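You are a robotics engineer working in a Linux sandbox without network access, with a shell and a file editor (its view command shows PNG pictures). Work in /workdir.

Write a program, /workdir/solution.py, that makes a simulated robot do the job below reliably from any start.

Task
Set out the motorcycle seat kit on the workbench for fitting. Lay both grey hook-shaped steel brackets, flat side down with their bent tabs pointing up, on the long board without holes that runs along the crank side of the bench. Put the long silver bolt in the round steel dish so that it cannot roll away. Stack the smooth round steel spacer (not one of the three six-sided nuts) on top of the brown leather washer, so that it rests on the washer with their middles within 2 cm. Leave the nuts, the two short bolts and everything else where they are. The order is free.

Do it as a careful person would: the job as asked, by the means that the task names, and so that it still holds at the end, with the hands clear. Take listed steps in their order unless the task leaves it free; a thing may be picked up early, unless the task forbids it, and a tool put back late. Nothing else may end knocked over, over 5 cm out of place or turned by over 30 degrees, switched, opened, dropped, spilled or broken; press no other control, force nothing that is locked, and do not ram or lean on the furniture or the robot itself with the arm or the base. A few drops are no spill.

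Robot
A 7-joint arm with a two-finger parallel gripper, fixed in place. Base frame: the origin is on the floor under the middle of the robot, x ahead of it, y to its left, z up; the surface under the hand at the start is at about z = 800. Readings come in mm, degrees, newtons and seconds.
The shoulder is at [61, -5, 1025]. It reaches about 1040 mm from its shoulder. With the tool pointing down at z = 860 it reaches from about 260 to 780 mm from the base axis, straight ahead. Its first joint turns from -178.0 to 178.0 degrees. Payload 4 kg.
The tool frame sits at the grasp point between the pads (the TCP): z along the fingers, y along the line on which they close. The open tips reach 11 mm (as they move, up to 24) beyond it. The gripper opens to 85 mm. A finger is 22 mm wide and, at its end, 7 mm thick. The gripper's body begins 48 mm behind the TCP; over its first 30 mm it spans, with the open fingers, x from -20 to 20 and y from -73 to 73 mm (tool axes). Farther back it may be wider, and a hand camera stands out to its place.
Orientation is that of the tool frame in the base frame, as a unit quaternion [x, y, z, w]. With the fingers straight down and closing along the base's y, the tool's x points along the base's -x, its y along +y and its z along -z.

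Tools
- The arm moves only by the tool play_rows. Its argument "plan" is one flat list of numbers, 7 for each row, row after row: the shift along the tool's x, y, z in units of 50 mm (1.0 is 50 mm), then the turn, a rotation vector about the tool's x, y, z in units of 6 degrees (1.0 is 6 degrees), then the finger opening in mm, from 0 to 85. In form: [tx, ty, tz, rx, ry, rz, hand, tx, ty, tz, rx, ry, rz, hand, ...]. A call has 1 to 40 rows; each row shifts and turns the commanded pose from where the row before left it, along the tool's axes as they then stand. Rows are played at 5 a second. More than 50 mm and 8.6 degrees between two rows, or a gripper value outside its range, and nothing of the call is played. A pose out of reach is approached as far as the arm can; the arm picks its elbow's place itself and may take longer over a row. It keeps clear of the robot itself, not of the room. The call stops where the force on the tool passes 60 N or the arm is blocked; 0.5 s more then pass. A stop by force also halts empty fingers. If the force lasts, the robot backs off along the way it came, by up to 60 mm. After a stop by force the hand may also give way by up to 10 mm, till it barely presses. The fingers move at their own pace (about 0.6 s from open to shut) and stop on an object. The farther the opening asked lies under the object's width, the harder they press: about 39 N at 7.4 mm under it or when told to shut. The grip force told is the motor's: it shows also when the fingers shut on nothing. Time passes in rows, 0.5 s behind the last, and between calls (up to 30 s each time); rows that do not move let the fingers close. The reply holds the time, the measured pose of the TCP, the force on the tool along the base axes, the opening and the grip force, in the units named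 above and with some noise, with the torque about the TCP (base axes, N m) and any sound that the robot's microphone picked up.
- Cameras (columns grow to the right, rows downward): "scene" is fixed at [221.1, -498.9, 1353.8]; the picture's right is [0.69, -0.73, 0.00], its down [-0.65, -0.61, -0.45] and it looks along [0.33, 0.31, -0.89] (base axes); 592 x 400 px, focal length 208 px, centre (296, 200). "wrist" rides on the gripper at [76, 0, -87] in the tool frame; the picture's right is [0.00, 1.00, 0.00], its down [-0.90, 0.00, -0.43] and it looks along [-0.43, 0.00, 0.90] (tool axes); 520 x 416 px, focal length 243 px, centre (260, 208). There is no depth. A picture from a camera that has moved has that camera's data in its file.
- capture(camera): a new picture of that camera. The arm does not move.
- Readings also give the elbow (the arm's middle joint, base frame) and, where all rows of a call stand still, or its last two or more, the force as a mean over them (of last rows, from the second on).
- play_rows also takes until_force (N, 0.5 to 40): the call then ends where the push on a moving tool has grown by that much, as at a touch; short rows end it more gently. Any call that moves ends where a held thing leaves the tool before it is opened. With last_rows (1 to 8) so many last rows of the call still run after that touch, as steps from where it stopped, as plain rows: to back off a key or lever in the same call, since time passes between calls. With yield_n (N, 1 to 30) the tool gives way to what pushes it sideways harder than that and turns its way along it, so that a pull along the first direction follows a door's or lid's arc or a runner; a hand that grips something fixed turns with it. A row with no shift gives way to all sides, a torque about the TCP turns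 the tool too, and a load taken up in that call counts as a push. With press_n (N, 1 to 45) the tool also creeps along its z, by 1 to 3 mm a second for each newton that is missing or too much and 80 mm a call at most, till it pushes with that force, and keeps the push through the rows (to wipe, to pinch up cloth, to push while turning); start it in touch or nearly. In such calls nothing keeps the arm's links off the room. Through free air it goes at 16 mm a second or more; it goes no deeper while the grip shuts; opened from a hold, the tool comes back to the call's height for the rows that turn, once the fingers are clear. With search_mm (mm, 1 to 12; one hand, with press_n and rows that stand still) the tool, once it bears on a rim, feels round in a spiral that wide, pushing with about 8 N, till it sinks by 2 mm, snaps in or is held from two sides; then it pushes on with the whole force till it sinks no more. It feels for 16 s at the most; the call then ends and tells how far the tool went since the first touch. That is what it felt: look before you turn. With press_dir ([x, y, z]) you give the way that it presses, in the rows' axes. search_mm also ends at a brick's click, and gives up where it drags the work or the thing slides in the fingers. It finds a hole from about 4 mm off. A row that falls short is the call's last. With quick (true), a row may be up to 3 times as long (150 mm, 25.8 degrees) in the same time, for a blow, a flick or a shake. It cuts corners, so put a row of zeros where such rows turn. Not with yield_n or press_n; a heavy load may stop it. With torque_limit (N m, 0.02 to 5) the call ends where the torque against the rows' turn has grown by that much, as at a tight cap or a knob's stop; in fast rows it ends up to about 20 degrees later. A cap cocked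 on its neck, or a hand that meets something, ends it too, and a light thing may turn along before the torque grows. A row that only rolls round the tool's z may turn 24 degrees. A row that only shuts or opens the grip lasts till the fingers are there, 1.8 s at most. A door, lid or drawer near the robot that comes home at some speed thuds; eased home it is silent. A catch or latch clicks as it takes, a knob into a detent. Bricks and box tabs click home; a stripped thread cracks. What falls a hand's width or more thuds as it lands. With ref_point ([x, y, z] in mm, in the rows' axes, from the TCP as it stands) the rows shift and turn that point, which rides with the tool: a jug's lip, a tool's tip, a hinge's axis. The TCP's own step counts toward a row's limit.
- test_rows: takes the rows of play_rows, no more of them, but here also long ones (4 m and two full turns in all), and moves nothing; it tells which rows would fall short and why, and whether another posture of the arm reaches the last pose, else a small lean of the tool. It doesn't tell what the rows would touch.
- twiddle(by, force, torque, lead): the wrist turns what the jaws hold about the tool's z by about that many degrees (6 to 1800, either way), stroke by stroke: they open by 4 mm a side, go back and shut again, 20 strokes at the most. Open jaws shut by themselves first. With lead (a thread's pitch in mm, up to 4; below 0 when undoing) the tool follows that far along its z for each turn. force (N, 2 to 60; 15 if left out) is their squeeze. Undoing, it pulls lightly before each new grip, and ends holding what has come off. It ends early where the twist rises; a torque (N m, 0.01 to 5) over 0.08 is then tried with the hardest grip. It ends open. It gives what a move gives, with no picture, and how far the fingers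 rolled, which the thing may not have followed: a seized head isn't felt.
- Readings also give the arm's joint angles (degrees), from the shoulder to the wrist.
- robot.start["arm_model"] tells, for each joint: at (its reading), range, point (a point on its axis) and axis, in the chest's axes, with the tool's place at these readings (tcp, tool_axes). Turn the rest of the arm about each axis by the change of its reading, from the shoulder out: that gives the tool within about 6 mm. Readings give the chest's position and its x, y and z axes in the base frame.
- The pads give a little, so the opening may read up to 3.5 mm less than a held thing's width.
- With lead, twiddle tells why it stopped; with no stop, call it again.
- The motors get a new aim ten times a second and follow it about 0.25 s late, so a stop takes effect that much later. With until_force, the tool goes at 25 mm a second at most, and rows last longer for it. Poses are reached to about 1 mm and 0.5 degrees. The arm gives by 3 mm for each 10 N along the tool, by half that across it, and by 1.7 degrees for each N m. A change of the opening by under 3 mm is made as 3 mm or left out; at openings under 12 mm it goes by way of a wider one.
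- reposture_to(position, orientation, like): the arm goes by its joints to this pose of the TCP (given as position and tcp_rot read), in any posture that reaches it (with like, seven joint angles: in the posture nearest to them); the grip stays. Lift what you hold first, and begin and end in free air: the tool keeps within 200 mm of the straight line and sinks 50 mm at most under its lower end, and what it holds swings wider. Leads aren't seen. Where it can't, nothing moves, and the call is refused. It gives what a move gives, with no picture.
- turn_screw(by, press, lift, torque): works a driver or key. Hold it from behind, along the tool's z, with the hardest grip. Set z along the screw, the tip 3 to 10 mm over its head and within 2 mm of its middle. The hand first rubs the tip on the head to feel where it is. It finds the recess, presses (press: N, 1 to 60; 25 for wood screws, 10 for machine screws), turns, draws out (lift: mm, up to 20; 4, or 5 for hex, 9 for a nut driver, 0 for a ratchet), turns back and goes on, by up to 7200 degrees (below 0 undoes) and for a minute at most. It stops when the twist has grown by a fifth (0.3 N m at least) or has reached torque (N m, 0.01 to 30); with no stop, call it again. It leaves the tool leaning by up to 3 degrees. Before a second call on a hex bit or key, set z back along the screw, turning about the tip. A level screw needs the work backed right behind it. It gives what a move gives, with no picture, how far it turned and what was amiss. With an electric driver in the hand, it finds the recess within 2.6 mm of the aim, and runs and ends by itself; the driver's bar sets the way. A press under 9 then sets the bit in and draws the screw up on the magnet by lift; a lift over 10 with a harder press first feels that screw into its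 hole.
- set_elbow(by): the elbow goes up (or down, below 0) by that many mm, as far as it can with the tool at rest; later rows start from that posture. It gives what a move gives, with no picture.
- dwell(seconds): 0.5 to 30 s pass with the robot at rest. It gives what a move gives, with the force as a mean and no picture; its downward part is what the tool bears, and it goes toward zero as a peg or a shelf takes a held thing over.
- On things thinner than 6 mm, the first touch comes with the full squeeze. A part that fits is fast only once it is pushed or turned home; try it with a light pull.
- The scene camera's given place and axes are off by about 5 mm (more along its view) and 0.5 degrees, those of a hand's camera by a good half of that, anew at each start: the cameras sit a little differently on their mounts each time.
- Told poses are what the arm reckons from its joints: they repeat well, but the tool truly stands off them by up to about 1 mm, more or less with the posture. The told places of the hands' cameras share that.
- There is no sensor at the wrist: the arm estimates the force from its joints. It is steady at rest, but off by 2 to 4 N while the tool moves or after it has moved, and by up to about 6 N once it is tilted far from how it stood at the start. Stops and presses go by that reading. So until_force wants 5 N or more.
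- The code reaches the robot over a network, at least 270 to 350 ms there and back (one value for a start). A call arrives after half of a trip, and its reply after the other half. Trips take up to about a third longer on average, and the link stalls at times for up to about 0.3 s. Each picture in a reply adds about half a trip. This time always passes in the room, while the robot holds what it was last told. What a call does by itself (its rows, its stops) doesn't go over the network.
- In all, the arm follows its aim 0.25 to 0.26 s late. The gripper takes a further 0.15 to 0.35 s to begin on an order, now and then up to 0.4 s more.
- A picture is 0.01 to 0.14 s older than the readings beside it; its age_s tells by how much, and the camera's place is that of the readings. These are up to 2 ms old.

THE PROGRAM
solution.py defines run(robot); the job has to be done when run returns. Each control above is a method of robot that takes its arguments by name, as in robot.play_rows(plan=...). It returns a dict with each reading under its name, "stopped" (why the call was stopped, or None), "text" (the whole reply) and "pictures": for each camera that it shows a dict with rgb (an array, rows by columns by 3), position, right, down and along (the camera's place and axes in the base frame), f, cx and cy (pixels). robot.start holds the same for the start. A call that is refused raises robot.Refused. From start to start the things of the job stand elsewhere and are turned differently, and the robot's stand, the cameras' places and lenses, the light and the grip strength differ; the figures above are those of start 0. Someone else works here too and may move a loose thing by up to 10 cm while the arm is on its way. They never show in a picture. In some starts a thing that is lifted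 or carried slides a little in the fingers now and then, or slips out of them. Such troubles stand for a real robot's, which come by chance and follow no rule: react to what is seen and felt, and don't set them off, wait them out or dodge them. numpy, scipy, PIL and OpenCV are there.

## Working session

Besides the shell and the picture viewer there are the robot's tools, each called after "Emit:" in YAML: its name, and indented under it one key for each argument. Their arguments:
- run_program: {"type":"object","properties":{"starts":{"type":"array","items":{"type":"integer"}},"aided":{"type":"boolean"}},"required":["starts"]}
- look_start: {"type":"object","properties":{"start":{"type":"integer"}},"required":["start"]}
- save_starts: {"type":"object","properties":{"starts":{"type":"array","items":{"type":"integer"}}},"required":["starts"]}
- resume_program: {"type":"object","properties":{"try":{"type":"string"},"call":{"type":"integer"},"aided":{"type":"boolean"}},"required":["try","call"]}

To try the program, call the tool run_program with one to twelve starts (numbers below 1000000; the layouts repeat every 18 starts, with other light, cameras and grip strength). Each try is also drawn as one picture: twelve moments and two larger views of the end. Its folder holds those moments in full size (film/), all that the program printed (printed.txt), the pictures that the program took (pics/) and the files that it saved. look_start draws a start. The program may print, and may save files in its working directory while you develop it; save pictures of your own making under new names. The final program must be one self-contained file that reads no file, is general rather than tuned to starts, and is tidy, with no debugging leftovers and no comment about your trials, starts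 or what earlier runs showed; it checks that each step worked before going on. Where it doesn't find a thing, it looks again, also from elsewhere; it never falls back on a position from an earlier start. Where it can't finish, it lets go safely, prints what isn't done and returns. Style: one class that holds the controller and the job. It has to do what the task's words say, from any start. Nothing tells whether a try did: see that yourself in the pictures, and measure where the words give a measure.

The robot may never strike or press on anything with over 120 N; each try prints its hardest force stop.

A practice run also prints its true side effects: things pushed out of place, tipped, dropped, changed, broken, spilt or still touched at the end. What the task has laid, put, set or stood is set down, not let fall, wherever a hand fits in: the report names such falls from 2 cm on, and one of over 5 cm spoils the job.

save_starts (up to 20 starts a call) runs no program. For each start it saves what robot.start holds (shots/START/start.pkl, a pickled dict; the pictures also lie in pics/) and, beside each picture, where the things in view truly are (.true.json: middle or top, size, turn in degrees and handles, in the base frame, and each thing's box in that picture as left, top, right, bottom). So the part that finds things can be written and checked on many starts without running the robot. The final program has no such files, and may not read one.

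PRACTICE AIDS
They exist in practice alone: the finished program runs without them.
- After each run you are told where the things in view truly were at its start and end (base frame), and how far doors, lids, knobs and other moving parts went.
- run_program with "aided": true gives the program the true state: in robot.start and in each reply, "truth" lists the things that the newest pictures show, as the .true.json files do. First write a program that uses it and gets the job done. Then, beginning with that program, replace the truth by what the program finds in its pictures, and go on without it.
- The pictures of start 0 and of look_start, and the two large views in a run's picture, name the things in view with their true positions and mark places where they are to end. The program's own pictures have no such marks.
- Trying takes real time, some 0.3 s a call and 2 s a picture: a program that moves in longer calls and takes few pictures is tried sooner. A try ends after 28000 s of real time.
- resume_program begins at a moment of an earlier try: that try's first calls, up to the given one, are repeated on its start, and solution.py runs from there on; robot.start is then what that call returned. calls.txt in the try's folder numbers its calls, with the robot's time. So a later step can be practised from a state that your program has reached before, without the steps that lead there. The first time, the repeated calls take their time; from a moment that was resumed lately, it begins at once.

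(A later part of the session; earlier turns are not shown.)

Emit:
run_program:
  starts: [86,87,88,89,90,91,92,93,94,95,96,97]

```text
start 86: the program ran to its end; ended at 267 s after 124 calls; force stops 0; side effects: none; picture: runs/029_start86/film.png
truly, at the start (base frame, mm): right seat bracket middle [385.0, -297.0, 816.0], turned 110.0 degrees; bench front strip top [847.0, 90.0, 800.0], turned 180.0 degrees; left seat bracket middle [587.0, -281.0, 816.0], turned 180.0 degrees; long bolt middle [587.0, -334.0, 806.0], turned -78.0 degrees; steel parts dish middle [333.0, -495.0, 821.0], turned -12.0 degrees; steel spacer middle [459.0, -391.0, 805.0], turned -8.0 degrees; leather washer middle [676.0, -469.0, 803.0], turned -115.0 degrees; bench dog middle [288.0, -609.0, 796.0], turned -177.0 degrees
truly, at the end (base frame, mm): right seat bracket middle [410.0, 63.0, 816.0], turned -141.0 degrees; bench front strip top [847.0, 90.0, 800.0], turned 180.0 degrees; left seat bracket middle [593.0, 59.0, 816.0], turned -61.0 degrees; long bolt middle [333.0, -496.0, 819.0], turned -151.0 degrees; steel parts dish middle [333.0, -495.0, 821.0], turned -11.0 degrees; steel spacer middle [677.0, -469.0, 810.0], turned -3.0 degrees; leather washer middle [676.0, -469.0, 803.0], turned -115.0 degrees; short bolt middle [621.0, -423.0, 806.0], turned -149.0 degrees; short bolt middle [641.0, -419.0, 806.0], turned -149.0 degrees; lock nut middle [632.0, -385.0, 805.0], turned -172.0 degrees; lock nut middle [608.0, -388.0, 805.0], turned -142.0 degrees; lock nut middle [588.0, -389.0, 805.0], turned -160.0 degrees; zip bag middle [588.0, -386.0, 800.0], its own corners [[644.0, -250.0, 801.0], [493.0, -274.0, 801.0], [531.0, -518.0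, 801.0], [682.0, -495.0, 800.0]], 100% lying open; bench dog middle [677.0, -609.0, 796.0], turned 178.0 degrees; bench dog middle [499.0, -611.0, 796.0], turned -179.0 degrees; vice jaw middle [583.0, -176.0, 789.0], slid to 0.0 (shut -2.0, open 65.0)
truly, parts that move: vice jaw slides from -2 (shut) to 65 (open) mm: 0 at the start, 0 to 0 on the way, 0 at the end; right vice crank turns from -144 (shut) to 4680 (open) degrees: 0 at the start, 0 to 0 on the way, 0 at the end
The kit is set out.

start 87: the program ran to its end; ended at 251 s after 116 calls; force stops 0; side effects: none; picture: runs/029_start87/film.png
truly, at the start (base frame, mm): right seat bracket middle [440.0, -319.0, 816.0], turned 180.0 degrees; bench front strip top [847.0, 90.0, 800.0], turned 180.0 degrees; left seat bracket middle [587.0, -282.0, 816.0], turned 180.0 degrees; long bolt middle [587.0, -334.0, 806.0], turned -78.0 degrees; steel parts dish middle [369.0, -484.0, 821.0], turned 13.0 degrees; steel spacer middle [327.0, -355.0, 805.0], turned -54.0 degrees; leather washer middle [617.0, -468.0, 803.0], turned 177.0 degrees; bench dog middle [288.0, -609.0, 796.0], turned -177.0 degrees; lock nut middle [588.0, -389.0, 805.0], turned -160.0 degrees; zip bag middle [588.0, -387.0, 800.0], its own corners [[644.0, -250.0, 801.0], [493.0, -274.0, 801.0], [531.0, -519.0, 801.0], [682.0, -495.0, 801.0]], 100% lying open; lock nut middle [608.0, -388.0, 805.0], turned -142.0 degrees; bench dog middle [499.0, -612.0, 796.0], turned -179.0 degrees
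truly, at the end (base frame, mm): right seat bracket middle [429.0, 63.0, 816.0], turned -142.0 degrees; bench front strip top [847.0, 90.0, 800.0], turned 180.0 degrees; left seat bracket middle [589.0, 59.0, 816.0], turned -61.0 degrees; long bolt middle [370.0, -483.0, 819.0], turned -148.0 degrees; steel parts dish middle [369.0, -484.0, 821.0], turned 13.0 degrees; steel spacer middle [617.0, -468.0, 810.0], turned -19.0 degrees; leather washer middle [617.0, -468.0, 803.0], turned 178.0 degrees; short bolt middle [621.0, -423.0, 806.0], turned -149.0 degrees; short bolt middle [641.0, -419.0, 806.0], turned -150.0 degrees; lock nut middle [588.0, -389.0, 805.0], turned -160.0 degrees; lock nut middle [608.0, -388.0, 805.0], turned -142.0 degrees; zip bag middle [588.0, -387.0, 800.0], its own corners [[644.0, -250.0, 801.0], [493.0, -274.0, 801.0], [531.0, -519.0, 801.0], [682.0, -495.0, 801.0]], 100% lying open; lock nut middle [632.0, -385.0, 805.0], turned -172.0 degrees; bench dog middle [677.0, -609.0, 796.0], turned 178.0 degrees; bench dog middle [499.0, -612.0, 796.0], turned -179.0 degrees; vice jaw middle [583.0, -176.0, 789.0], slid to 0.0 (shut -2.0, open 65.0)
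truly, parts that move: vice jaw slides from -2 (shut) to 65 (open) mm: 0 at the start, 0 to 0 on the way, 0 at the end; right vice crank turns from -144 (shut) to 4680 (open) degrees: 0 at the start, 0 to 0 on the way, 0 at the end
The kit is set out.

start 88: the program ran to its end; ended at 232 s after 108 calls; force stops 0; side effects: none; picture: runs/029_start88/film.png
truly, at the start (base frame, mm): right seat bracket middle [494.0, -466.0, 816.0], turned -84.0 degrees; bench front strip top [847.0, 90.0, 800.0], turned 180.0 degrees; left seat bracket middle [587.0, -282.0, 816.0], turned 180.0 degrees; long bolt middle [587.0, -334.0, 806.0], turned -78.0 degrees; steel parts dish middle [272.0, -416.0, 821.0], turned 95.0 degrees; steel spacer middle [352.0, -306.0, 805.0], turned -47.0 degrees; leather washer middle [622.0, -497.0, 803.0], turned 49.0 degrees; vice jaw middle [583.0, -176.0, 789.0], slid to 0.0 (shut -2.0, open 65.0)
truly, at the end (base frame, mm): right seat bracket middle [422.0, 58.0, 816.0], turned 39.0 degrees; bench front strip top [847.0, 90.0, 800.0], turned 180.0 degrees; left seat bracket middle [581.0, 58.0, 816.0], turned -60.0 degrees; long bolt middle [271.0, -415.0, 819.0], turned -153.0 degrees; steel parts dish middle [272.0, -416.0, 821.0], turned 95.0 degrees; steel spacer middle [620.0, -496.0, 810.0], turned -43.0 degrees; leather washer middle [622.0, -497.0, 803.0], turned 48.0 degrees; short bolt middle [621.0, -423.0, 806.0], turned -149.0 degrees; lock nut middle [588.0, -389.0, 805.0], turned -160.0 degrees; short bolt middle [641.0, -420.0, 806.0], turned -150.0 degrees; lock nut middle [608.0, -388.0, 805.0], turned -142.0 degrees; zip bag middle [588.0, -387.0, 800.0], its own corners [[644.0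, -250.0, 801.0], [493.0, -274.0, 801.0], [531.0, -519.0, 801.0], [682.0, -495.0, 801.0]], 100% lying open; lock nut middle [632.0, -385.0, 805.0], turned -172.0 degrees; bench dog middle [499.0, -612.0, 796.0], turned -179.0 degrees; bench dog middle [677.0, -609.0, 796.0], turned 178.0 degrees; vice jaw middle [583.0, -176.0, 789.0], slid to 0.0 (shut -2.0, open 65.0)
truly, parts that move: vice jaw slides from -2 (shut) to 65 (open) mm: 0 at the start, 0 to 0 on the way, 0 at the end; right vice crank turns from -144 (shut) to 4680 (open) degrees: 0 at the start, 0 to 0 on the way, 0 at the end
The kit is set out.

start 89: the program ran to its end; ended at 242 s after 109 calls; force stops 0; side effects: none; picture: runs/029_start89/film.png
truly, at the start (base frame, mm): right seat bracket middle [489.0, -402.0, 816.0], turned -5.0 degrees; bench front strip top [897.0, 40.0, 800.0], turned 180.0 degrees; left seat bracket middle [637.0, -331.0, 816.0], turned 180.0 degrees; long bolt middle [637.0, -384.0, 806.0], turned -78.0 degrees; steel parts dish middle [400.0, -540.0, 821.0], turned 180.0 degrees; steel spacer middle [386.0, -401.0, 805.0], turned -110.0 degrees; leather washer middle [613.0, -557.0, 803.0], turned 12.0 degrees; bench dog middle [338.0, -659.0, 796.0], turned -177.0 degrees
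truly, at the end (base frame, mm): bench front strip top [897.0, 40.0, 800.0], turned 180.0 degrees; long bolt middle [399.0, -538.0, 819.0], turned -148.0 degrees; steel parts dish middle [400.0, -540.0, 821.0], turned -180.0 degrees; steel spacer middle [611.0, -557.0, 810.0], turned -98.0 degrees; leather washer middle [612.0, -557.0, 803.0], turned 12.0 degrees; lock nut middle [638.0, -439.0, 805.0], turned -160.0 degrees; short bolt middle [671.0, -472.0, 806.0], turned -149.0 degrees; zip bag middle [638.0, -436.0, 800.0], its own corners [[694.0, -300.0, 801.0], [543.0, -324.0, 801.0], [581.0, -568.0, 801.0], [732.0, -545.0, 801.0]], 100% lying open; lock nut middle [658.0, -438.0, 805.0], turned -142.0 degrees; short bolt middle [691.0, -469.0, 806.0], turned -150.0 degrees; lock nut middle [682.0, -434.0, 805.0], turned -172.0 degrees; bench dog middle [549.0, -661.0, 796.0], turned -179.0 degrees; bench dog middle [727.0, -659.0, 796.0], turned 178.0 degrees; bench dog middle [338.0, -659.0, 796.0], turned -177.0 degrees; vice jaw middle [633.0, -226.0, 789.0], slid to 0.0 (shut -2.0, open 65.0); bench dog middle [929.0, -659.0, 796.0], turned 180.0 degrees
truly, parts that move: vice jaw slides from -2 (shut) to 65 (open) mm: 0 at the start, 0 to 0 on the way, 0 at the end; right vice crank turns from -144 (shut) to 4680 (open) degrees: 0 at the start, 0 to 0 on the way, 0 at the end
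The kit is set out.

start 90: the program ran to its end; ended at 240 s after 108 calls; force stops 0; side effects: none; picture: runs/029_start90/film.png
truly, at the start (base frame, mm): right seat bracket middle [343.0, -310.0, 816.0], turned 92.0 degrees; bench front strip top [847.0, 90.0, 800.0], turned 180.0 degrees; left seat bracket middle [587.0, -282.0, 816.0], turned 180.0 degrees; long bolt middle [587.0, -334.0, 806.0], turned -78.0 degrees; steel parts dish middle [282.0, -487.0, 821.0], turned 3.0 degrees; steel spacer middle [445.0, -475.0, 805.0], turned 23.0 degrees; leather washer middle [658.0, -438.0, 803.0], turned -49.0 degrees; vice jaw middle [583.0, -176.0, 789.0], slid to 0.0 (shut -2.0, open 65.0); right vice crank middle [268.0, 147.0, 739.0], turned to 0.0 degrees (shut -144.0, open 4680.0)
truly, at the end (base frame, mm): right seat bracket middle [340.0, 62.0, 816.0], turned -138.0 degrees; bench front strip top [847.0, 90.0, 800.0], turned 180.0 degrees; left seat bracket middle [593.0, 58.0, 816.0], turned -61.0 degrees; long bolt middle [282.0, -487.0, 819.0], turned -155.0 degrees; steel parts dish middle [282.0, -487.0, 821.0], turned 3.0 degrees; steel spacer middle [659.0, -439.0, 810.0], turned 33.0 degrees; leather washer middle [658.0, -438.0, 803.0], turned -49.0 degrees; short bolt middle [621.0, -423.0, 806.0], turned -149.0 degrees; lock nut middle [608.0, -388.0, 805.0], turned -142.0 degrees; lock nut middle [588.0, -389.0, 805.0], turned -160.0 degrees; lock nut middle [632.0, -385.0, 805.0], turned -172.0 degrees; short bolt middle [641.0, -419.0, 806.0], turned -150.0 degrees; zip bag middle [588.0, -387.0, 801.0], its own corners [[644.0, -250.0, 801.0], [493.0, -274.0, 801.0], [531.0, -519.0, 801.0], [682.0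, -495.0, 804.0]], 100% lying open; bench dog middle [677.0, -609.0, 796.0], turned 178.0 degrees; bench dog middle [499.0, -612.0, 796.0], turned -179.0 degrees; vice jaw middle [583.0, -176.0, 789.0], slid to 0.0 (shut -2.0, open 65.0)
truly, parts that move: vice jaw slides from -2 (shut) to 65 (open) mm: 0 at the start, 0 to 0 on the way, 0 at the end; right vice crank turns from -144 (shut) to 4680 (open) degrees: 0 at the start, 0 to 0 on the way, 0 at the end
The kit is set out.

start 91: the program ran to its end; ended at 224 s after 106 calls; force stops 0; side effects: none; picture: runs/029_start91/film.png
truly, at the start (base frame, mm): right seat bracket middle [421.0, -497.0, 816.0], turned 3.0 degrees; bench front strip top [896.0, -60.0, 800.0], turned 180.0 degrees; left seat bracket middle [637.0, -432.0, 816.0], turned 180.0 degrees; long bolt middle [636.0, -484.0, 806.0], turned -78.0 degrees; steel parts dish middle [400.0, -640.0, 821.0], turned 180.0 degrees; steel spacer middle [509.0, -539.0, 805.0], turned 75.0 degrees; leather washer middle [588.0, -541.0, 803.0], turned 143.0 degrees; right vice crank middle [318.0, -3.0, 739.0], turned to 0.0 degrees (shut -144.0, open 4680.0); vice jaw middle [633.0, -326.0, 789.0], slid to 0.0 (shut -2.0, open 65.0)
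truly, at the end (base frame, mm): right seat bracket middle [422.0, -103.0, 816.0], turned 14.0 degrees; bench front strip top [896.0, -60.0, 800.0], turned 180.0 degrees; left seat bracket middle [639.0, -92.0, 816.0], turned -76.0 degrees; long bolt middle [400.0, -639.0, 819.0], turned -152.0 degrees; steel parts dish middle [400.0, -640.0, 821.0], turned 180.0 degrees; steel spacer middle [587.0, -541.0, 810.0], turned 74.0 degrees; leather washer middle [588.0, -541.0, 803.0], turned 143.0 degrees; lock nut middle [638.0, -539.0, 805.0], turned -160.0 degrees; zip bag middle [638.0, -537.0, 800.0], its own corners [[694.0, -400.0, 801.0], [543.0, -424.0, 801.0], [581.0, -669.0, 801.0], [732.0, -645.0, 801.0]], 100% lying open; lock nut middle [658.0, -538.0, 805.0], turned -142.0 degrees; lock nut middle [682.0, -535.0, 805.0], turned -172.0 degrees; short bolt middle [671.0, -573.0, 806.0], turned -149.0 degrees; short bolt middle [691.0, -570.0, 806.0], turned -150.0 degrees; vice jaw middle [633.0, -326.0, 789.0], slid to 0.0 (shut -2.0, open 65.0); bench dog middle [549.0, -762.0, 796.0], turned -179.0 degrees; bench dog middle [727.0, -759.0, 796.0], turned 178.0 degrees
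truly, parts that move: right vice crank turns from -144 (shut) to 4680 (open) degrees: 0 at the start, 0 to 0 on the way, 0 at the end; vice jaw slides from -2 (shut) to 65 (open) mm: 0 at the start, 0 to 0 on the way, 0 at the end
The kit is set out.

start 92: the program ran to its end; ended at 314 s after 160 calls; force stops 0; side effects: none; picture: runs/029_start92/film.png
truly, at the start (base frame, mm): right seat bracket middle [490.0, -469.0, 816.0], turned 180.0 degrees; bench front strip top [896.0, -60.0, 800.0], turned 180.0 degrees; left seat bracket middle [637.0, -432.0, 816.0], turned 180.0 degrees; long bolt middle [636.0, -484.0, 806.0], turned -78.0 degrees; steel parts dish middle [354.0, -630.0, 821.0], turned 95.0 degrees; steel spacer middle [390.0, -440.0, 805.0], turned 72.0 degrees; vice jaw middle [633.0, -326.0, 789.0], slid to 0.0 (shut -2.0, open 65.0); right vice crank middle [318.0, -3.0, 739.0], turned to 0.0 degrees (shut -144.0, open 4680.0); zip bag middle [638.0, -537.0, 800.0], its own corners [[694.0, -400.0, 800.0], [543.0, -424.0, 801.0], [581.0, -669.0, 801.0], [732.0, -645.0, 801.0]], 100% lying open; lock nut middle [638.0, -539.0, 805.0], turned -160.0 degrees
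truly, at the end (base frame, mm): right seat bracket middle [478.0, -78.0, 816.0], turned -160.0 degrees; bench front strip top [896.0, -60.0, 800.0], turned 180.0 degrees; left seat bracket middle [640.0, -92.0, 816.0], turned -76.0 degrees; long bolt middle [354.0, -630.0, 819.0], turned -152.0 degrees; steel parts dish middle [354.0, -630.0, 821.0], turned 95.0 degrees; steel spacer middle [606.0, -601.0, 810.0], turned 73.0 degrees; leather washer middle [605.0, -601.0, 803.0], turned -133.0 degrees; lock nut middle [637.0, -539.0, 805.0], turned -161.0 degrees; zip bag middle [638.0, -537.0, 800.0], its own corners [[694.0, -400.0, 801.0], [543.0, -424.0, 801.0], [581.0, -669.0, 801.0], [732.0, -645.0, 801.0]], 100% lying open; lock nut middle [658.0, -538.0, 805.0], turned -142.0 degrees; short bolt middle [671.0, -573.0, 806.0], turned -149.0 degrees; lock nut middle [682.0, -535.0, 805.0], turned -172.0 degrees; short bolt middle [691.0, -570.0, 806.0], turned -150.0 degrees; bench dog middle [549.0, -762.0, 796.0], turned -179.0 degrees; bench dog middle [727.0, -759.0, 796.0], turned 178.0 degrees; vice jaw middle [633.0, -326.0, 789.0], slid to -0.0 (shut -2.0, open 65.0)
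truly, parts that move: vice jaw slides from -2 (shut) to 65 (open) mm: 0 at the start, 0 to 0 on the way, -0 at the end; right vice crank turns from -144 (shut) to 4680 (open) degrees: 0 at the start, 0 to 0 on the way, -0 at the end
The kit is set out.

start 93: the program ran to its end; ended at 255 s after 115 calls; force stops 0; side effects: none; picture: runs/029_start93/film.png
truly, at the start (base frame, mm): right seat bracket middle [694.0, -163.0, 816.0], turned -137.0 degrees; bench front strip top [310.0, 346.0, 800.0], turned -90.0 degrees; left seat bracket middle [681.0, 87.0, 816.0], turned -90.0 degrees; long bolt middle [734.0, 86.0, 806.0], turned 12.0 degrees; steel parts dish middle [862.0, -114.0, 821.0], turned 4.0 degrees; steel spacer middle [774.0, -259.0, 805.0], turned 99.0 degrees; vice jaw middle [576.0, 83.0, 789.0], slid to 0.0 (shut -2.0, open 65.0); right vice crank middle [253.0, -232.0, 739.0], turned to 0.0 degrees (shut -144.0, open 4680.0); zip bag middle [786.0, 88.0, 800.0], its own corners [[650.0, 144.0, 801.0], [674.0, -7.0, 801.0], [918.0, 31.0, 801.0], [895.0, 182.0, 801.0]], 100% lying open; lock nut middle [785.0, 132.0, 805.0], turned -82.0 degrees
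truly, at the end (base frame, mm): right seat bracket middle [340.0, -98.0, 816.0], turned -170.0 degrees; bench front strip top [310.0, 346.0, 800.0], turned -90.0 degrees; left seat bracket middle [329.0, 88.0, 816.0], turned -49.0 degrees; long bolt middle [865.0, -114.0, 819.0], turned 82.0 degrees; steel parts dish middle [862.0, -114.0, 821.0], turned 4.0 degrees; steel spacer middle [860.0, 80.0, 810.0], turned 114.0 degrees; leather washer middle [860.0, 80.0, 803.0], turned 116.0 degrees; lock nut middle [789.0, 88.0, 805.0], turned -70.0 degrees; lock nut middle [788.0, 108.0, 805.0], turned -52.0 degrees; zip bag middle [786.0, 88.0, 801.0], its own corners [[650.0, 144.0, 801.0], [674.0, -7.0, 801.0], [918.0, 31.0, 802.0], [895.0, 182.0, 801.0]], 100% lying open; short bolt middle [823.0, 121.0, 806.0], turned -59.0 degrees; lock nut middle [785.0, 132.0, 805.0], turned -82.0 degrees; short bolt middle [819.0, 141.0, 806.0], turned -60.0 degrees; bench dog middle [1011.0, -1.0, 796.0], turned -89.0 degrees; bench dog middle [1009.0, 177.0, 796.0], turned -92.0 degrees; vice jaw middle [576.0, 83.0, 789.0], slid to 0.0 (shut -2.0, open 65.0)
truly, parts that move: vice jaw slides from -2 (shut) to 65 (open) mm: 0 at the start, 0 to 0 on the way, 0 at the end; right vice crank turns from -144 (shut) to 4680 (open) degrees: 0 at the start, 0 to 0 on the way, 0 at the end; left vice crank turns from -144 (shut) to 4680 (open) degrees: 0 at the start, 0 to 0 on the way, 0 at the end
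The kit is set out.

start 94: the program ran to its end; ended at 261 s after 114 calls; force stops 0; side effects: none; picture: runs/029_start94/film.png
truly, at the start (base frame, mm): right seat bracket middle [705.0, -48.0, 816.0], turned -9.0 degrees; bench front strip top [310.0, 346.0, 800.0], turned -90.0 degrees; left seat bracket middle [681.0, 87.0, 816.0], turned -90.0 degrees; long bolt middle [734.0, 86.0, 806.0], turned 12.0 degrees; steel parts dish middle [877.0, -157.0, 821.0], turned 105.0 degrees; leather washer middle [899.0, 71.0, 803.0], turned 178.0 degrees; vice jaw middle [576.0, 83.0, 789.0], slid to 0.0 (shut -2.0, open 65.0)
truly, at the end (base frame, mm): right seat bracket middle [320.0, -93.0, 816.0], turned 11.0 degrees; bench front strip top [310.0, 346.0, 800.0], turned -90.0 degrees; left seat bracket middle [330.0, 87.0, 816.0], turned -49.0 degrees; long bolt middle [878.0, -156.0, 819.0], turned -101.0 degrees; steel parts dish middle [877.0, -157.0, 821.0], turned 105.0 degrees; steel spacer middle [899.0, 71.0, 810.0], turned 128.0 degrees; leather washer middle [899.0, 71.0, 803.0], turned 178.0 degrees; short bolt middle [823.0, 122.0, 806.0], turned -60.0 degrees; lock nut middle [789.0, 88.0, 805.0], turned -70.0 degrees; lock nut middle [788.0, 108.0, 805.0], turned -52.0 degrees; short bolt middle [819.0, 141.0, 806.0], turned -59.0 degrees; zip bag middle [786.0, 88.0, 800.0], its own corners [[650.0, 145.0, 801.0], [674.0, -7.0, 801.0], [919.0, 31.0, 801.0], [895.0, 182.0, 801.0]], 100% lying open; lock nut middle [785.0, 132.0, 805.0], turned -82.0 degrees; bench dog middle [1011.0, -1.0, 796.0], turned -89.0 degrees; bench dog middle [1009.0, 177.0, 796.0], turned -92.0 degrees; vice jaw middle [576.0, 83.0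, 789.0], slid to 0.0 (shut -2.0, open 65.0)
truly, parts that move: vice jaw slides from -2 (shut) to 65 (open) mm: 0 at the start, 0 to 0 on the way, 0 at the end; right vice crank turns from -144 (shut) to 4680 (open) degrees: 0 at the start, 0 to 0 on the way, 0 at the end; left vice crank turns from -144 (shut) to 4680 (open) degrees: 0 at the start, 0 to 0 on the way, 0 at the end
The kit is set out.

start 95: the program ran to its end; ended at 222 s after 108 calls; force stops 0; side effects: none; picture: runs/029_start95/film.png
truly, at the start (base frame, mm): right seat bracket middle [400.0, -483.0, 816.0], turned -88.0 degrees; bench front strip top [896.0, -60.0, 800.0], turned 180.0 degrees; left seat bracket middle [637.0, -432.0, 816.0], turned 180.0 degrees; long bolt middle [636.0, -484.0, 806.0], turned -78.0 degrees; steel parts dish middle [400.0, -640.0, 821.0], turned 180.0 degrees; steel spacer middle [505.0, -528.0, 805.0], turned -94.0 degrees; leather washer middle [582.0, -575.0, 803.0], turned -59.0 degrees; vice jaw middle [633.0, -326.0, 789.0], slid to 0.0 (shut -2.0, open 65.0); right vice crank middle [318.0, -3.0, 739.0], turned to 0.0 degrees (shut -144.0, open 4680.0)
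truly, at the end (base frame, mm): right seat bracket middle [401.0, -92.0, 816.0], turned 15.0 degrees; bench front strip top [896.0, -60.0, 800.0], turned 180.0 degrees; left seat bracket middle [638.0, -91.0, 816.0], turned -76.0 degrees; long bolt middle [400.0, -640.0, 819.0], turned -153.0 degrees; steel parts dish middle [400.0, -640.0, 821.0], turned 180.0 degrees; steel spacer middle [581.0, -575.0, 810.0], turned -100.0 degrees; leather washer middle [582.0, -575.0, 803.0], turned -59.0 degrees; lock nut middle [637.0, -539.0, 805.0], turned -160.0 degrees; zip bag middle [638.0, -537.0, 801.0], its own corners [[694.0, -400.0, 802.0], [543.0, -424.0, 806.0], [581.0, -669.0, 804.0], [732.0, -645.0, 801.0]], 100% lying open; lock nut middle [657.0, -538.0, 805.0], turned -142.0 degrees; short bolt middle [671.0, -573.0, 806.0], turned -149.0 degrees; lock nut middle [682.0, -535.0, 805.0], turned -172.0 degrees; short bolt middle [691.0, -569.0, 806.0], turned -150.0 degrees; bench dog middle [549.0, -762.0, 796.0], turned -179.0 degrees; vice jaw middle [633.0, -326.0, 789.0], slid to 0.0 (shut -2.0, open 65.0); bench dog middle [727.0, -759.0, 796.0], turned 178.0 degrees
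truly, parts that move: vice jaw slides from -2 (shut) to 65 (open) mm: 0 at the start, 0 to 0 on the way, 0 at the end; right vice crank turns from -144 (shut) to 4680 (open) degrees: 0 at the start, 0 to 0 on the way, 0 at the end
The kit is set out.

start 96: the program ran to its end; ended at 237 s after 108 calls; force stops 0; side effects: none; picture: runs/029_start96/film.png
truly, at the start (base frame, mm): right seat bracket middle [47.0, -348.0, 816.0], turned 137.0 degrees; bench front strip top [733.0, -464.0, 800.0], turned 135.0 degrees; left seat bracket middle [287.0, -543.0, 816.0], turned 135.0 degrees; long bolt middle [250.0, -580.0, 806.0], turned -123.0 degrees; steel parts dish middle [1.0, -503.0, 821.0], turned 133.0 degrees; steel spacer middle [105.0, -564.0, 805.0], turned 94.0 degrees; leather washer middle [170.0, -728.0, 803.0], turned 75.0 degrees; vice jaw middle [359.0, -466.0, 789.0], slid to 0.0 (shut -2.0, open 65.0); lock nut middle [211.0, -620.0, 805.0], turned 155.0 degrees; zip bag middle [213.0, -618.0, 800.0], its own corners [[349.0, -562.0, 800.0], [226.0, -471.0, 801.0], [80.0, -671.0, 801.0], [203.0, -762.0, 801.0]], 100% lying open; lock nut middle [226.0, -633.0, 805.0], turned 173.0 degrees; lock nut middle [246.0, -648.0, 805.0], turned 143.0 degrees; short bolt middle [211.0, -667.0, 806.0], turned 166.0 degrees; short bolt middle [228.0, -679.0, 806.0], turned 165.0 degrees; bench dog middle [-9.0, -715.0, 796.0], turned 136.0 degrees; bench dog middle [-156.0, -564.0, 796.0], turned 138.0 degrees
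truly, at the end (base frame, mm): right seat bracket middle [340.0, -117.0, 816.0], turned -174.0 degrees; long bolt middle [0.0, -503.0, 819.0], turned 173.0 degrees; steel parts dish middle [1.0, -503.0, 821.0], turned 133.0 degrees; steel spacer middle [169.0, -728.0, 810.0], turned 102.0 degrees; leather washer middle [170.0, -728.0, 803.0], turned 75.0 degrees; short bolt middle [211.0, -667.0, 806.0], turned 166.0 degrees; short bolt middle [228.0, -679.0, 806.0], turned 165.0 degrees; lock nut middle [212.0, -620.0, 805.0], turned 155.0 degrees; lock nut middle [226.0, -633.0, 805.0], turned 173.0 degrees; zip bag middle [213.0, -618.0, 800.0], its own corners [[349.0, -562.0, 801.0], [226.0, -471.0, 801.0], [80.0, -671.0, 801.0], [203.0, -762.0, 801.0]], 100% lying open; lock nut middle [246.0, -648.0, 805.0], turned 143.0 degrees; bench dog middle [-9.0, -715.0, 796.0], turned 136.0 degrees; bench dog middle [119.0, -839.0, 796.0], turned 133.0 degrees; vice jaw middle [359.0, -466.0, 789.0], slid to 0.0 (shut -2.0, open 65.0); bench dog middle [-156.0, -564.0, 796.0], turned 138.0 degrees
truly, parts that move: vice jaw slides from -2 (shut) to 65 (open) mm: 0 at the start, 0 to 0 on the way, 0 at the end; right vice crank turns from -144 (shut) to 4680 (open) degrees: 0 at the start, 0 to 0 on the way, 0 at the end
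The kit is set out.

start 97: the program ran to its end; ended at 221 s after 104 calls; force stops 0; side effects: none; picture: runs/029_start97/film.png
truly, at the start (base frame, mm): right seat bracket middle [425.0, -440.0, 816.0], turned 100.0 degrees; bench front strip top [896.0, -60.0, 800.0], turned 180.0 degrees; left seat bracket middle [637.0, -432.0, 816.0], turned 180.0 degrees; long bolt middle [636.0, -484.0, 806.0], turned -78.0 degrees; steel parts dish middle [400.0, -640.0, 821.0], turned 180.0 degrees; steel spacer middle [358.0, -542.0, 805.0], turned -50.0 degrees; leather washer middle [669.0, -503.0, 803.0], turned 180.0 degrees
truly, at the end (base frame, mm): right seat bracket middle [420.0, -98.0, 816.0], turned -166.0 degrees; bench front strip top [896.0, -60.0, 800.0], turned 180.0 degrees; left seat bracket middle [640.0, -91.0, 816.0], turned -76.0 degrees; long bolt middle [401.0, -640.0, 819.0], turned -152.0 degrees; steel parts dish middle [400.0, -640.0, 821.0], turned 180.0 degrees; steel spacer middle [669.0, -502.0, 810.0], turned -60.0 degrees; leather washer middle [669.0, -502.0, 803.0], turned 179.0 degrees; lock nut middle [638.0, -539.0, 805.0], turned -160.0 degrees; zip bag middle [638.0, -537.0, 800.0], its own corners [[694.0, -401.0, 801.0], [543.0, -424.0, 801.0], [581.0, -669.0, 801.0], [732.0, -645.0, 801.0]], 100% lying open; lock nut middle [657.0, -538.0, 805.0], turned -142.0 degrees; lock nut middle [682.0, -535.0, 805.0], turned -172.0 degrees; short bolt middle [671.0, -573.0, 806.0], turned -149.0 degrees; short bolt middle [691.0, -570.0, 806.0], turned -150.0 degrees; vice jaw middle [633.0, -326.0, 789.0], slid to 0.0 (shut -2.0, open 65.0)
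truly, parts that move: right vice crank turns from -144 (shut) to 4680 (open) degrees: -0 at the start, -0 to -0 on the way, 0 at the end; vice jaw slides from -2 (shut) to 65 (open) mm: -0 at the start, -0 to -0 on the way, 0 at the end; left vice crank turns from -144 (shut) to 4680 (open) degrees: -0 at the start, -0 to -0 on the way, 0 at the end
The kit is set out.
```

```bash
cd /workdir && md5sum solution.py tmp/main.py runs/029_start97/solution.py; for s in 86 89 92 96; do echo $s $(ls runs/029_start$s/pics/*.png | wc -l); done; ls runs/029_start89/pics | tail -12 | tr '\n' ' '; python3 - <<'E'
import glob,cv2,numpy as np
rows=[]
for s in (89,96):
    f=sorted(glob.glob(f'/workdir/runs/029_start{s}/pics/*wrist.png'))[-4:-2]
    print(f); rows+= [cv2.resize(cv2.imread(x),None,fx=.7,fy=.7,interpolation=cv2.INTER_AREA) for x in f]
cv2.imwrite('/workdir/tmp/m.png',np.hstack(rows))
E
```

```text
18d64f1bbe918563e93c387aea872be9  solution.py
18d64f1bbe918563e93c387aea872be9  tmp/main.py
18d64f1bbe918563e93c387aea872be9  runs/029_start97/solution.py
86 31
89 28
92 39
96 28
114_wrist.json 114_wrist.png 124_wrist.json 124_wrist.png 126_wrist.json 126_wrist.png 128_wrist.json 128_wrist.png 131_wrist.json 131_wrist.png 133_wrist.json 133_wrist.png ['/workdir/runs/029_start89/pics/126_wrist.png', '/workdir/runs/029_start89/pics/128_wrist.png']
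['/workdir/runs/029_start96/pics/123_wrist.png', '/workdir/runs/029_start96/pics/126_wrist.png']
```

View /workdir/tmp/m.png

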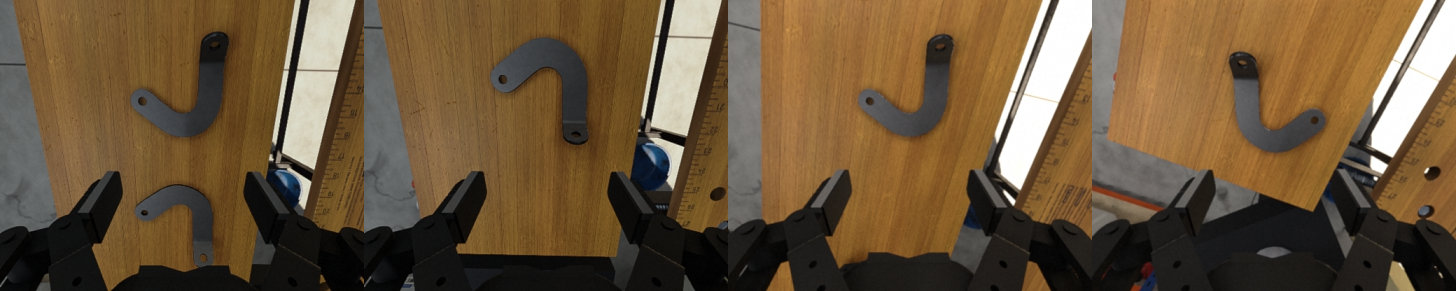

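```bash
cd /workdir && python3 - <<'E'
import glob,cv2,json,numpy as np
for s in range(86,98):
    c=[l.split()[-1] for l in open(f'runs/029_start{s}/calls.txt')]
    gaps=[len(x.split()) for x in ' '.join(c).split('capture')]
    k=next(i for i,g in enumerate(gaps) if g>5)
    print(s,'survey+',k,gaps[k:])
f=sorted(glob.glob('/workdir/runs/029_start92/pics/*wrist.png'))[-27:-6]
ims=[]
for x in f:
    a=cv2.resize(cv2.imread(x),None,fx=.42,fy=.42,interpolation=cv2.INTER_AREA); cv2.putText(a,x.split('/')[-1][:3],(2,14),0,.5,(0,255,0),1); ims.append(a)
cv2.imwrite('/workdir/tmp/m.png',np.vstack([np.hstack(ims[i:i+7]) for i in (0,7,14)]))
E
```

```text
86 survey+ 14 [12, 2, 10, 2, 12, 2, 7, 8, 2, 7, 8, 1, 1, 1, 1, 2]
87 survey+ 13 [12, 2, 12, 2, 7, 8, 2, 7, 8, 1, 1, 1, 1, 1, 1, 1, 1, 2]
88 survey+ 13 [12, 2, 12, 2, 7, 8, 2, 7, 8, 1, 1, 1, 1, 2]
89 survey+ 13 [12, 2, 12, 2, 7, 9, 2, 7, 8, 1, 1, 1, 1, 2]
90 survey+ 13 [12, 2, 12, 2, 7, 8, 2, 7, 8, 1, 1, 1, 1, 2]
91 survey+ 12 [12, 2, 12, 2, 7, 8, 2, 7, 8, 1, 1, 1, 1, 2]
92 survey+ 14 [12, 2, 10, 1, 2, 10, 2, 12, 2, 10, 1, 1, 1, 2, 7, 8, 2, 7, 8, 1, 1, 1, 1, 2]
93 survey+ 14 [12, 2, 1, 2, 12, 2, 7, 8, 2, 7, 8, 1, 1, 1, 1, 2]
94 survey+ 14 [12, 2, 12, 2, 7, 8, 2, 7, 8, 1, 1, 1, 1, 2]
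95 survey+ 13 [12, 2, 12, 2, 7, 8, 2, 7, 8, 1, 1, 1, 1, 2]
96 survey+ 13 [12, 2, 12, 2, 7, 8, 2, 7, 8, 1, 1, 1, 1, 2]
97 survey+ 11 [12, 2, 12, 2, 7, 8, 2, 7, 8, 1, 1, 1, 1, 2]
```

View /workdir/tmp/m.png

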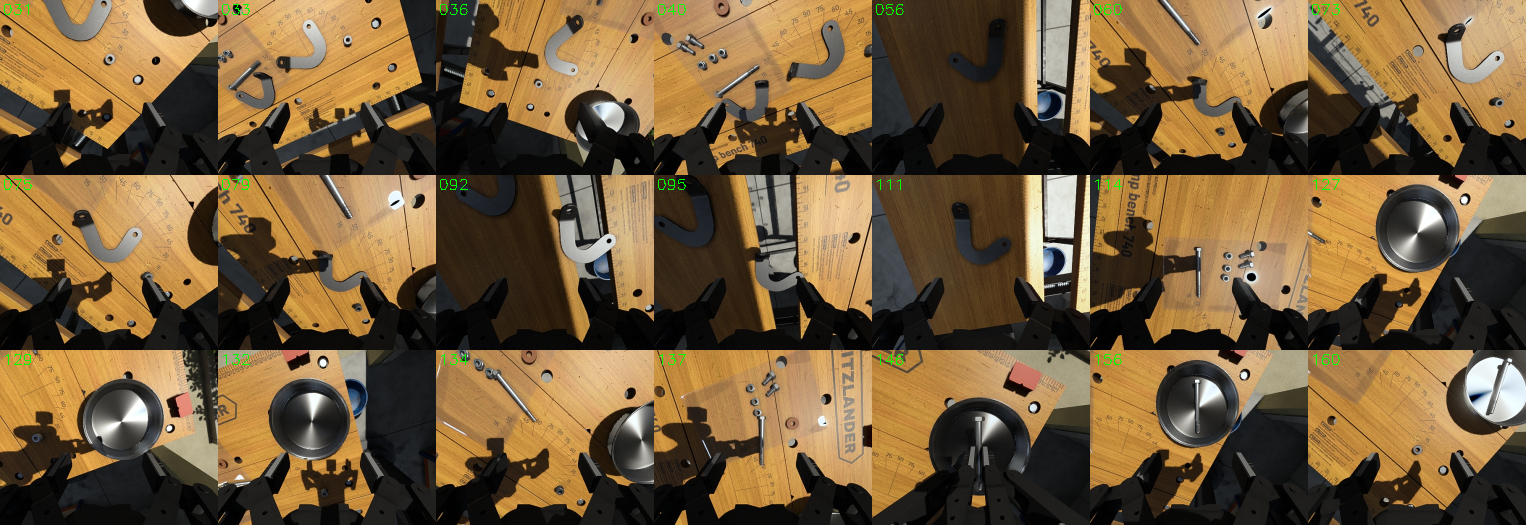

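Emit:
run_program:
  starts: [98,99,100,101,102,103]

```text
start 98: the program ran to its end; ended at 275 s after 130 calls; force stops 0; side effects: none; picture: runs/030_start98/film.png
truly, at the start (base frame, mm): right seat bracket middle [739.0, -171.0, 816.0], turned 170.0 degrees; bench front strip top [310.0, 346.0, 800.0], turned -90.0 degrees; left seat bracket middle [681.0, 87.0, 816.0], turned -90.0 degrees; long bolt middle [734.0, 86.0, 806.0], turned 12.0 degrees; steel parts dish middle [890.0, -150.0, 821.0], turned -90.0 degrees; steel spacer middle [673.0, -254.0, 805.0], turned -175.0 degrees; leather washer middle [841.0, 67.0, 803.0], turned 118.0 degrees; right vice crank middle [253.0, -232.0, 739.0], turned to 0.0 degrees (shut -144.0, open 4680.0); vice jaw middle [576.0, 83.0, 789.0], slid to 0.0 (shut -2.0, open 65.0)
truly, at the end (base frame, mm): right seat bracket middle [342.0, -179.0, 816.0], turned 132.0 degrees; bench front strip top [310.0, 346.0, 800.0], turned -90.0 degrees; left seat bracket middle [340.0, 89.0, 816.0], turned -49.0 degrees; long bolt middle [893.0, -150.0, 819.0], turned 80.0 degrees; steel parts dish middle [890.0, -150.0, 821.0], turned -90.0 degrees; steel spacer middle [842.0, 68.0, 810.0], turned 166.0 degrees; leather washer middle [841.0, 68.0, 803.0], turned 118.0 degrees; lock nut middle [789.0, 88.0, 805.0], turned -70.0 degrees; zip bag middle [786.0, 88.0, 801.0], its own corners [[650.0, 144.0, 801.0], [674.0, -7.0, 801.0], [918.0, 31.0, 801.0], [895.0, 182.0, 801.0]], 100% lying open; lock nut middle [788.0, 108.0, 805.0], turned -52.0 degrees; lock nut middle [785.0, 132.0, 805.0], turned -82.0 degrees; short bolt middle [823.0, 121.0, 806.0], turned -59.0 degrees; short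 bolt middle [819.0, 141.0, 806.0], turned -60.0 degrees; vice jaw middle [576.0, 83.0, 789.0], slid to 0.0 (shut -2.0, open 65.0); bench dog middle [1011.0, -1.0, 796.0], turned -89.0 degrees; bench dog middle [1009.0, 177.0, 796.0], turned -92.0 degrees
truly, parts that move: right vice crank turns from -144 (shut) to 4680 (open) degrees: 0 at the start, 0 to 0 on the way, 0 at the end; vice jaw slides from -2 (shut) to 65 (open) mm: 0 at the start, 0 to 0 on the way, 0 at the end; left vice crank turns from -144 (shut) to 4680 (open) degrees: 0 at the start, 0 to 0 on the way, 0 at the end
The kit is set out.

start 99: the program ran to its end; ended at 305 s after 142 calls; force stops 0; side effects: none; picture: runs/030_start99/film.png
truly, at the start (base frame, mm): right seat bracket middle [728.0, -104.0, 816.0], turned 69.0 degrees; bench front strip top [310.0, 346.0, 800.0], turned -90.0 degrees; left seat bracket middle [681.0, 87.0, 816.0], turned -90.0 degrees; long bolt middle [734.0, 86.0, 806.0], turned 12.0 degrees; steel parts dish middle [891.0, -126.0, 821.0], turned 6.0 degrees; steel spacer middle [828.0, -256.0, 805.0], turned 121.0 degrees; leather washer middle [886.0, 156.0, 803.0], turned 39.0 degrees; vice jaw middle [576.0, 83.0, 789.0], slid to 0.0 (shut -2.0, open 65.0)
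truly, at the end (base frame, mm): right seat bracket middle [343.0, 259.0, 816.0], turned 73.0 degrees; left seat bracket middle [338.0, 88.0, 816.0], turned -50.0 degrees; long bolt middle [891.0, -125.0, 819.0], turned 81.0 degrees; steel parts dish middle [891.0, -126.0, 821.0], turned 6.0 degrees; steel spacer middle [892.0, 145.0, 810.0], turned 146.0 degrees; leather washer middle [889.0, 143.0, 803.0], turned 42.0 degrees; short bolt middle [823.0, 121.0, 806.0], turned -59.0 degrees; short bolt middle [819.0, 141.0, 806.0], turned -60.0 degrees; lock nut middle [789.0, 88.0, 805.0], turned -70.0 degrees; lock nut middle [788.0, 108.0, 805.0], turned -52.0 degrees; zip bag middle [786.0, 88.0, 800.0], its own corners [[650.0, 144.0, 801.0], [674.0, -7.0, 801.0], [918.0, 31.0, 801.0], [895.0, 182.0, 802.0]], 100% lying open; lock nut middle [785.0, 132.0, 805.0], turned -82.0 degrees; bench dog middle [1009.0, 177.0, 796.0], turned -92.0 degrees; bench dog middle [1011.0, -1.0, 796.0], turned -89.0 degrees; vice jaw middle [576.0, 83.0, 789.0], slid to 0.0 (shut -2.0, open 65.0); bench dog middle [1009.0, 379.0, 796.0], turned -90.0 degrees
truly, parts that move: vice jaw slides from -2 (shut) to 65 (open) mm: 0 at the start, 0 to 0 on the way, 0 at the end; left vice crank turns from -144 (shut) to 4680 (open) degrees: 0 at the start, 0 to 0 on the way, 0 at the end; right vice crank turns from -144 (shut) to 4680 (open) degrees: 0 at the start, 0 to 0 on the way, 0 at the end
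The kit is set out.

start 100: the program ran to its end; ended at 248 s after 112 calls; force stops 0; side effects: none; picture: runs/030_start100/film.png
truly, at the start (base frame, mm): right seat bracket middle [719.0, -10.0, 816.0], turned -90.0 degrees; bench front strip top [310.0, 396.0, 800.0], turned -90.0 degrees; left seat bracket middle [681.0, 137.0, 816.0], turned -90.0 degrees; long bolt middle [734.0, 136.0, 806.0], turned 12.0 degrees; steel parts dish middle [890.0, -100.0, 821.0], turned -90.0 degrees; steel spacer middle [776.0, -93.0, 805.0], turned -138.0 degrees; leather washer middle [873.0, 115.0, 803.0], turned 17.0 degrees; vice jaw middle [576.0, 133.0, 789.0], slid to 0.0 (shut -2.0, open 65.0); zip bag middle [786.0, 138.0, 800.0], its own corners [[650.0, 194.0, 800.0], [674.0, 43.0, 801.0], [918.0, 81.0, 801.0], [895.0, 232.0, 801.0]], 100% lying open; lock nut middle [789.0, 138.0, 805.0], turned -70.0 degrees
truly, at the end (base frame, mm): right seat bracket middle [328.0, -16.0, 816.0], turned -154.0 degrees; bench front strip top [310.0, 396.0, 800.0], turned -90.0 degrees; left seat bracket middle [341.0, 140.0, 816.0], turned -41.0 degrees; long bolt middle [890.0, -101.0, 819.0], turned -97.0 degrees; steel parts dish middle [890.0, -100.0, 821.0], turned -90.0 degrees; steel spacer middle [874.0, 116.0, 810.0], turned -137.0 degrees; leather washer middle [874.0, 116.0, 803.0], turned 19.0 degrees; lock nut middle [789.0, 137.0, 805.0], turned -69.0 degrees; short bolt middle [822.0, 171.0, 806.0], turned -59.0 degrees; lock nut middle [788.0, 157.0, 805.0], turned -51.0 degrees; zip bag middle [786.0, 137.0, 801.0], its own corners [[648.0, 191.0, 801.0], [675.0, 40.0, 805.0], [919.0, 82.0, 801.0], [892.0, 233.0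, 801.0]], 100% lying open; short bolt middle [818.0, 191.0, 806.0], turned -59.0 degrees; lock nut middle [784.0, 182.0, 805.0], turned -81.0 degrees; bench dog middle [1012.0, 49.0, 796.0], turned -89.0 degrees; bench dog middle [1009.0, 227.0, 796.0], turned -92.0 degrees; vice jaw middle [576.0, 133.0, 789.0], slid to 0.0 (shut -2.0, open 65.0)
truly, parts that move: vice jaw slides from -2 (shut) to 65 (open) mm: 0 at the start, 0 to 0 on the way, 0 at the end; left vice crank turns from -144 (shut) to 4680 (open) degrees: 0 at the start, 0 to 0 on the way, 0 at the end; right vice crank turns from -144 (shut) to 4680 (open) degrees: 0 at the start, 0 to 0 on the way, 0 at the end
The kit is set out.

start 101: the program ran to its end; ended at 240 s after 108 calls; force stops 0; side effects: none; picture: runs/030_start101/film.png
truly, at the start (base frame, mm): right seat bracket middle [677.0, -2.0, 816.0], turned 87.0 degrees; bench front strip top [310.0, 397.0, 800.0], turned -90.0 degrees; left seat bracket middle [681.0, 137.0, 816.0], turned -90.0 degrees; long bolt middle [734.0, 137.0, 806.0], turned 12.0 degrees; steel parts dish middle [844.0, -100.0, 821.0], turned 77.0 degrees; steel spacer middle [702.0, -193.0, 805.0], turned -173.0 degrees; leather washer middle [753.0, 169.0, 803.0], turned -90.0 degrees; vice jaw middle [576.0, 133.0, 789.0], slid to 0.0 (shut -2.0, open 65.0); zip bag middle [786.0, 138.0, 800.0], its own corners [[650.0, 194.0, 800.0], [674.0, 43.0, 800.0], [918.0, 81.0, 801.0], [895.0, 232.0, 801.0]], 100% lying open; lock nut middle [789.0, 138.0, 805.0], turned -70.0 degrees; lock nut middle [788.0, 158.0, 805.0], turned -52.0 degrees; lock nut middle [785.0, 182.0, 805.0], turned -82.0 degrees
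truly, at the end (base frame, mm): right seat bracket middle [340.0, -44.0, 816.0], turned 22.0 degrees; bench front strip top [310.0, 397.0, 800.0], turned -90.0 degrees; left seat bracket middle [330.0, 139.0, 816.0], turned -39.0 degrees; steel parts dish middle [844.0, -100.0, 821.0], turned 77.0 degrees; steel spacer middle [753.0, 169.0, 810.0], turned -134.0 degrees; leather washer middle [753.0, 169.0, 803.0], turned -91.0 degrees; lock nut middle [788.0, 158.0, 805.0], turned -52.0 degrees; lock nut middle [785.0, 182.0, 805.0], turned -82.0 degrees; lock nut middle [789.0, 138.0, 805.0], turned -70.0 degrees; zip bag middle [786.0, 138.0, 800.0], its own corners [[650.0, 194.0, 801.0], [674.0, 43.0, 801.0], [918.0, 81.0, 801.0], [895.0, 232.0, 801.0]], 100% lying open; short bolt middle [823.0, 171.0, 806.0], turned -59.0 degrees; short bolt middle [819.0, 191.0, 806.0], turned -60.0 degrees; vice jaw middle [576.0, 133.0, 789.0], slid to 0.0 (shut -2.0, open 65.0); bench dog middle [1009.0, 227.0, 796.0], turned -92.0 degrees; bench dog middle [1011.0, 49.0, 796.0], turned -89.0 degrees; thirteen millimetre spanner middle [750.0, 562.0, 804.0], turned -4.0 degrees
truly, parts that move: vice jaw slides from -2 (shut) to 65 (open) mm: 0 at the start, 0 to 0 on the way, 0 at the end; left vice crank turns from -144 (shut) to 4680 (open) degrees: 0 at the start, 0 to 0 on the way, 0 at the end; right vice crank turns from -144 (shut) to 4680 (open) degrees: 0 at the start, 0 to 0 on the way, 0 at the end
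The kit is set out.

start 102: the program ran to its end; ended at 268 s after 125 calls; force stops 0; side effects: none; picture: runs/030_start102/film.png
truly, at the start (base frame, mm): right seat bracket middle [697.0, -204.0, 816.0], turned -138.0 degrees; bench front strip top [310.0, 346.0, 800.0], turned -90.0 degrees; left seat bracket middle [681.0, 87.0, 816.0], turned -90.0 degrees; long bolt middle [734.0, 86.0, 806.0], turned 12.0 degrees; steel parts dish middle [896.0, -122.0, 821.0], turned 97.0 degrees; steel spacer middle [737.0, -80.0, 805.0], turned 135.0 degrees; leather washer middle [774.0, 9.0, 803.0], turned 107.0 degrees; vice jaw middle [576.0, 83.0, 789.0], slid to 0.0 (shut -2.0, open 65.0); right vice crank middle [253.0, -232.0, 739.0], turned to 0.0 degrees (shut -144.0, open 4680.0); zip bag middle [786.0, 88.0, 800.0], its own corners [[650.0, 144.0, 801.0], [674.0, -7.0, 801.0], [918.0, 31.0, 801.0], [895.0, 182.0, 801.0]], 100% lying open; lock nut middle [789.0, 88.0, 805.0], turned -70.0 degrees; lock nut middle [788.0, 108.0, 805.0], turned -52.0 degrees
truly, at the end (base frame, mm): right seat bracket middle [339.0, -177.0, 816.0], turned 177.0 degrees; bench front strip top [310.0, 346.0, 800.0], turned -90.0 degrees; left seat bracket middle [331.0, 88.0, 816.0], turned -49.0 degrees; long bolt middle [900.0, -122.0, 819.0], turned 82.0 degrees; steel parts dish middle [896.0, -122.0, 821.0], turned 97.0 degrees; steel spacer middle [773.0, 9.0, 810.0], turned 149.0 degrees; leather washer middle [774.0, 9.0, 802.0], turned 106.0 degrees; lock nut middle [789.0, 88.0, 805.0], turned -70.0 degrees; zip bag middle [786.0, 88.0, 800.0], its own corners [[650.0, 144.0, 801.0], [674.0, -7.0, 801.0], [918.0, 31.0, 801.0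], [895.0, 182.0, 801.0]], 100% lying open; lock nut middle [788.0, 108.0, 805.0], turned -52.0 degrees; lock nut middle [785.0, 132.0, 805.0], turned -82.0 degrees; short bolt middle [823.0, 121.0, 806.0], turned -59.0 degrees; vice jaw middle [576.0, 83.0, 789.0], slid to 0.0 (shut -2.0, open 65.0); short bolt middle [819.0, 141.0, 806.0], turned -60.0 degrees; bench dog middle [1011.0, -1.0, 796.0], turned -89.0 degrees; bench dog middle [1009.0, 177.0, 796.0], turned -92.0 degrees
truly, parts that move: vice jaw slides from -2 (shut) to 65 (open) mm: 0 at the start, 0 to 0 on the way, 0 at the end; right vice crank turns from -144 (shut) to 4680 (open) degrees: 0 at the start, 0 to 0 on the way, 0 at the end; left vice crank turns from -144 (shut) to 4680 (open) degrees: 0 at the start, 0 to 0 on the way, 0 at the end
The kit is set out.

start 103: the program ran to its end; ended at 257 s after 117 calls; force stops 0; side effects: none; picture: runs/030_start103/film.png
truly, at the start (base frame, mm): right seat bracket middle [733.0, -131.0, 816.0], turned -74.0 degrees; bench front strip top [310.0, 346.0, 800.0], turned -90.0 degrees; left seat bracket middle [681.0, 87.0, 816.0], turned -90.0 degrees; long bolt middle [734.0, 86.0, 806.0], turned 12.0 degrees; steel parts dish middle [890.0, -150.0, 821.0], turned -90.0 degrees; steel spacer middle [832.0, -44.0, 805.0], turned 112.0 degrees; leather washer middle [844.0, 46.0, 803.0], turned -65.0 degrees; vice jaw middle [576.0, 83.0, 789.0], slid to 0.0 (shut -2.0, open 65.0); right vice crank middle [253.0, -232.0, 739.0], turned to 0.0 degrees (shut -144.0, open 4680.0)
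truly, at the end (base frame, mm): right seat bracket middle [331.0, -181.0, 816.0], turned -4.0 degrees; bench front strip top [310.0, 346.0, 800.0], turned -90.0 degrees; left seat bracket middle [328.0, 90.0, 816.0], turned -49.0 degrees; long bolt middle [890.0, -150.0, 819.0], turned 80.0 degrees; steel parts dish middle [890.0, -150.0, 821.0], turned -90.0 degrees; steel spacer middle [844.0, 46.0, 810.0], turned 115.0 degrees; leather washer middle [844.0, 46.0, 803.0], turned -65.0 degrees; lock nut middle [789.0, 88.0, 805.0], turned -70.0 degrees; zip bag middle [786.0, 88.0, 801.0], its own corners [[650.0, 144.0, 801.0], [674.0, -7.0, 801.0], [918.0, 31.0, 802.0], [895.0, 182.0, 801.0]], 100% lying open; lock nut middle [788.0, 108.0, 805.0], turned -52.0 degrees; short bolt middle [823.0, 121.0, 806.0], turned -59.0 degrees; lock nut middle [785.0, 132.0, 805.0], turned -82.0 degrees; short bolt middle [819.0, 141.0, 806.0], turned -60.0 degrees; vice jaw middle [576.0, 83.0, 789.0], slid to 0.0 (shut -2.0, open 65.0); bench dog middle [1011.0, -1.0, 796.0], turned -89.0 degrees; bench dog middle [1009.0, 177.0, 796.0], turned -92.0 degrees
truly, parts that move: vice jaw slides from -2 (shut) to 65 (open) mm: 0 at the start, 0 to 0 on the way, 0 at the end; right vice crank turns from -144 (shut) to 4680 (open) degrees: 0 at the start, 0 to 0 on the way, 0 at the end; left vice crank turns from -144 (shut) to 4680 (open) degrees: 0 at the start, 0 to 0 on the way, 0 at the end
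The kit is set out.
```

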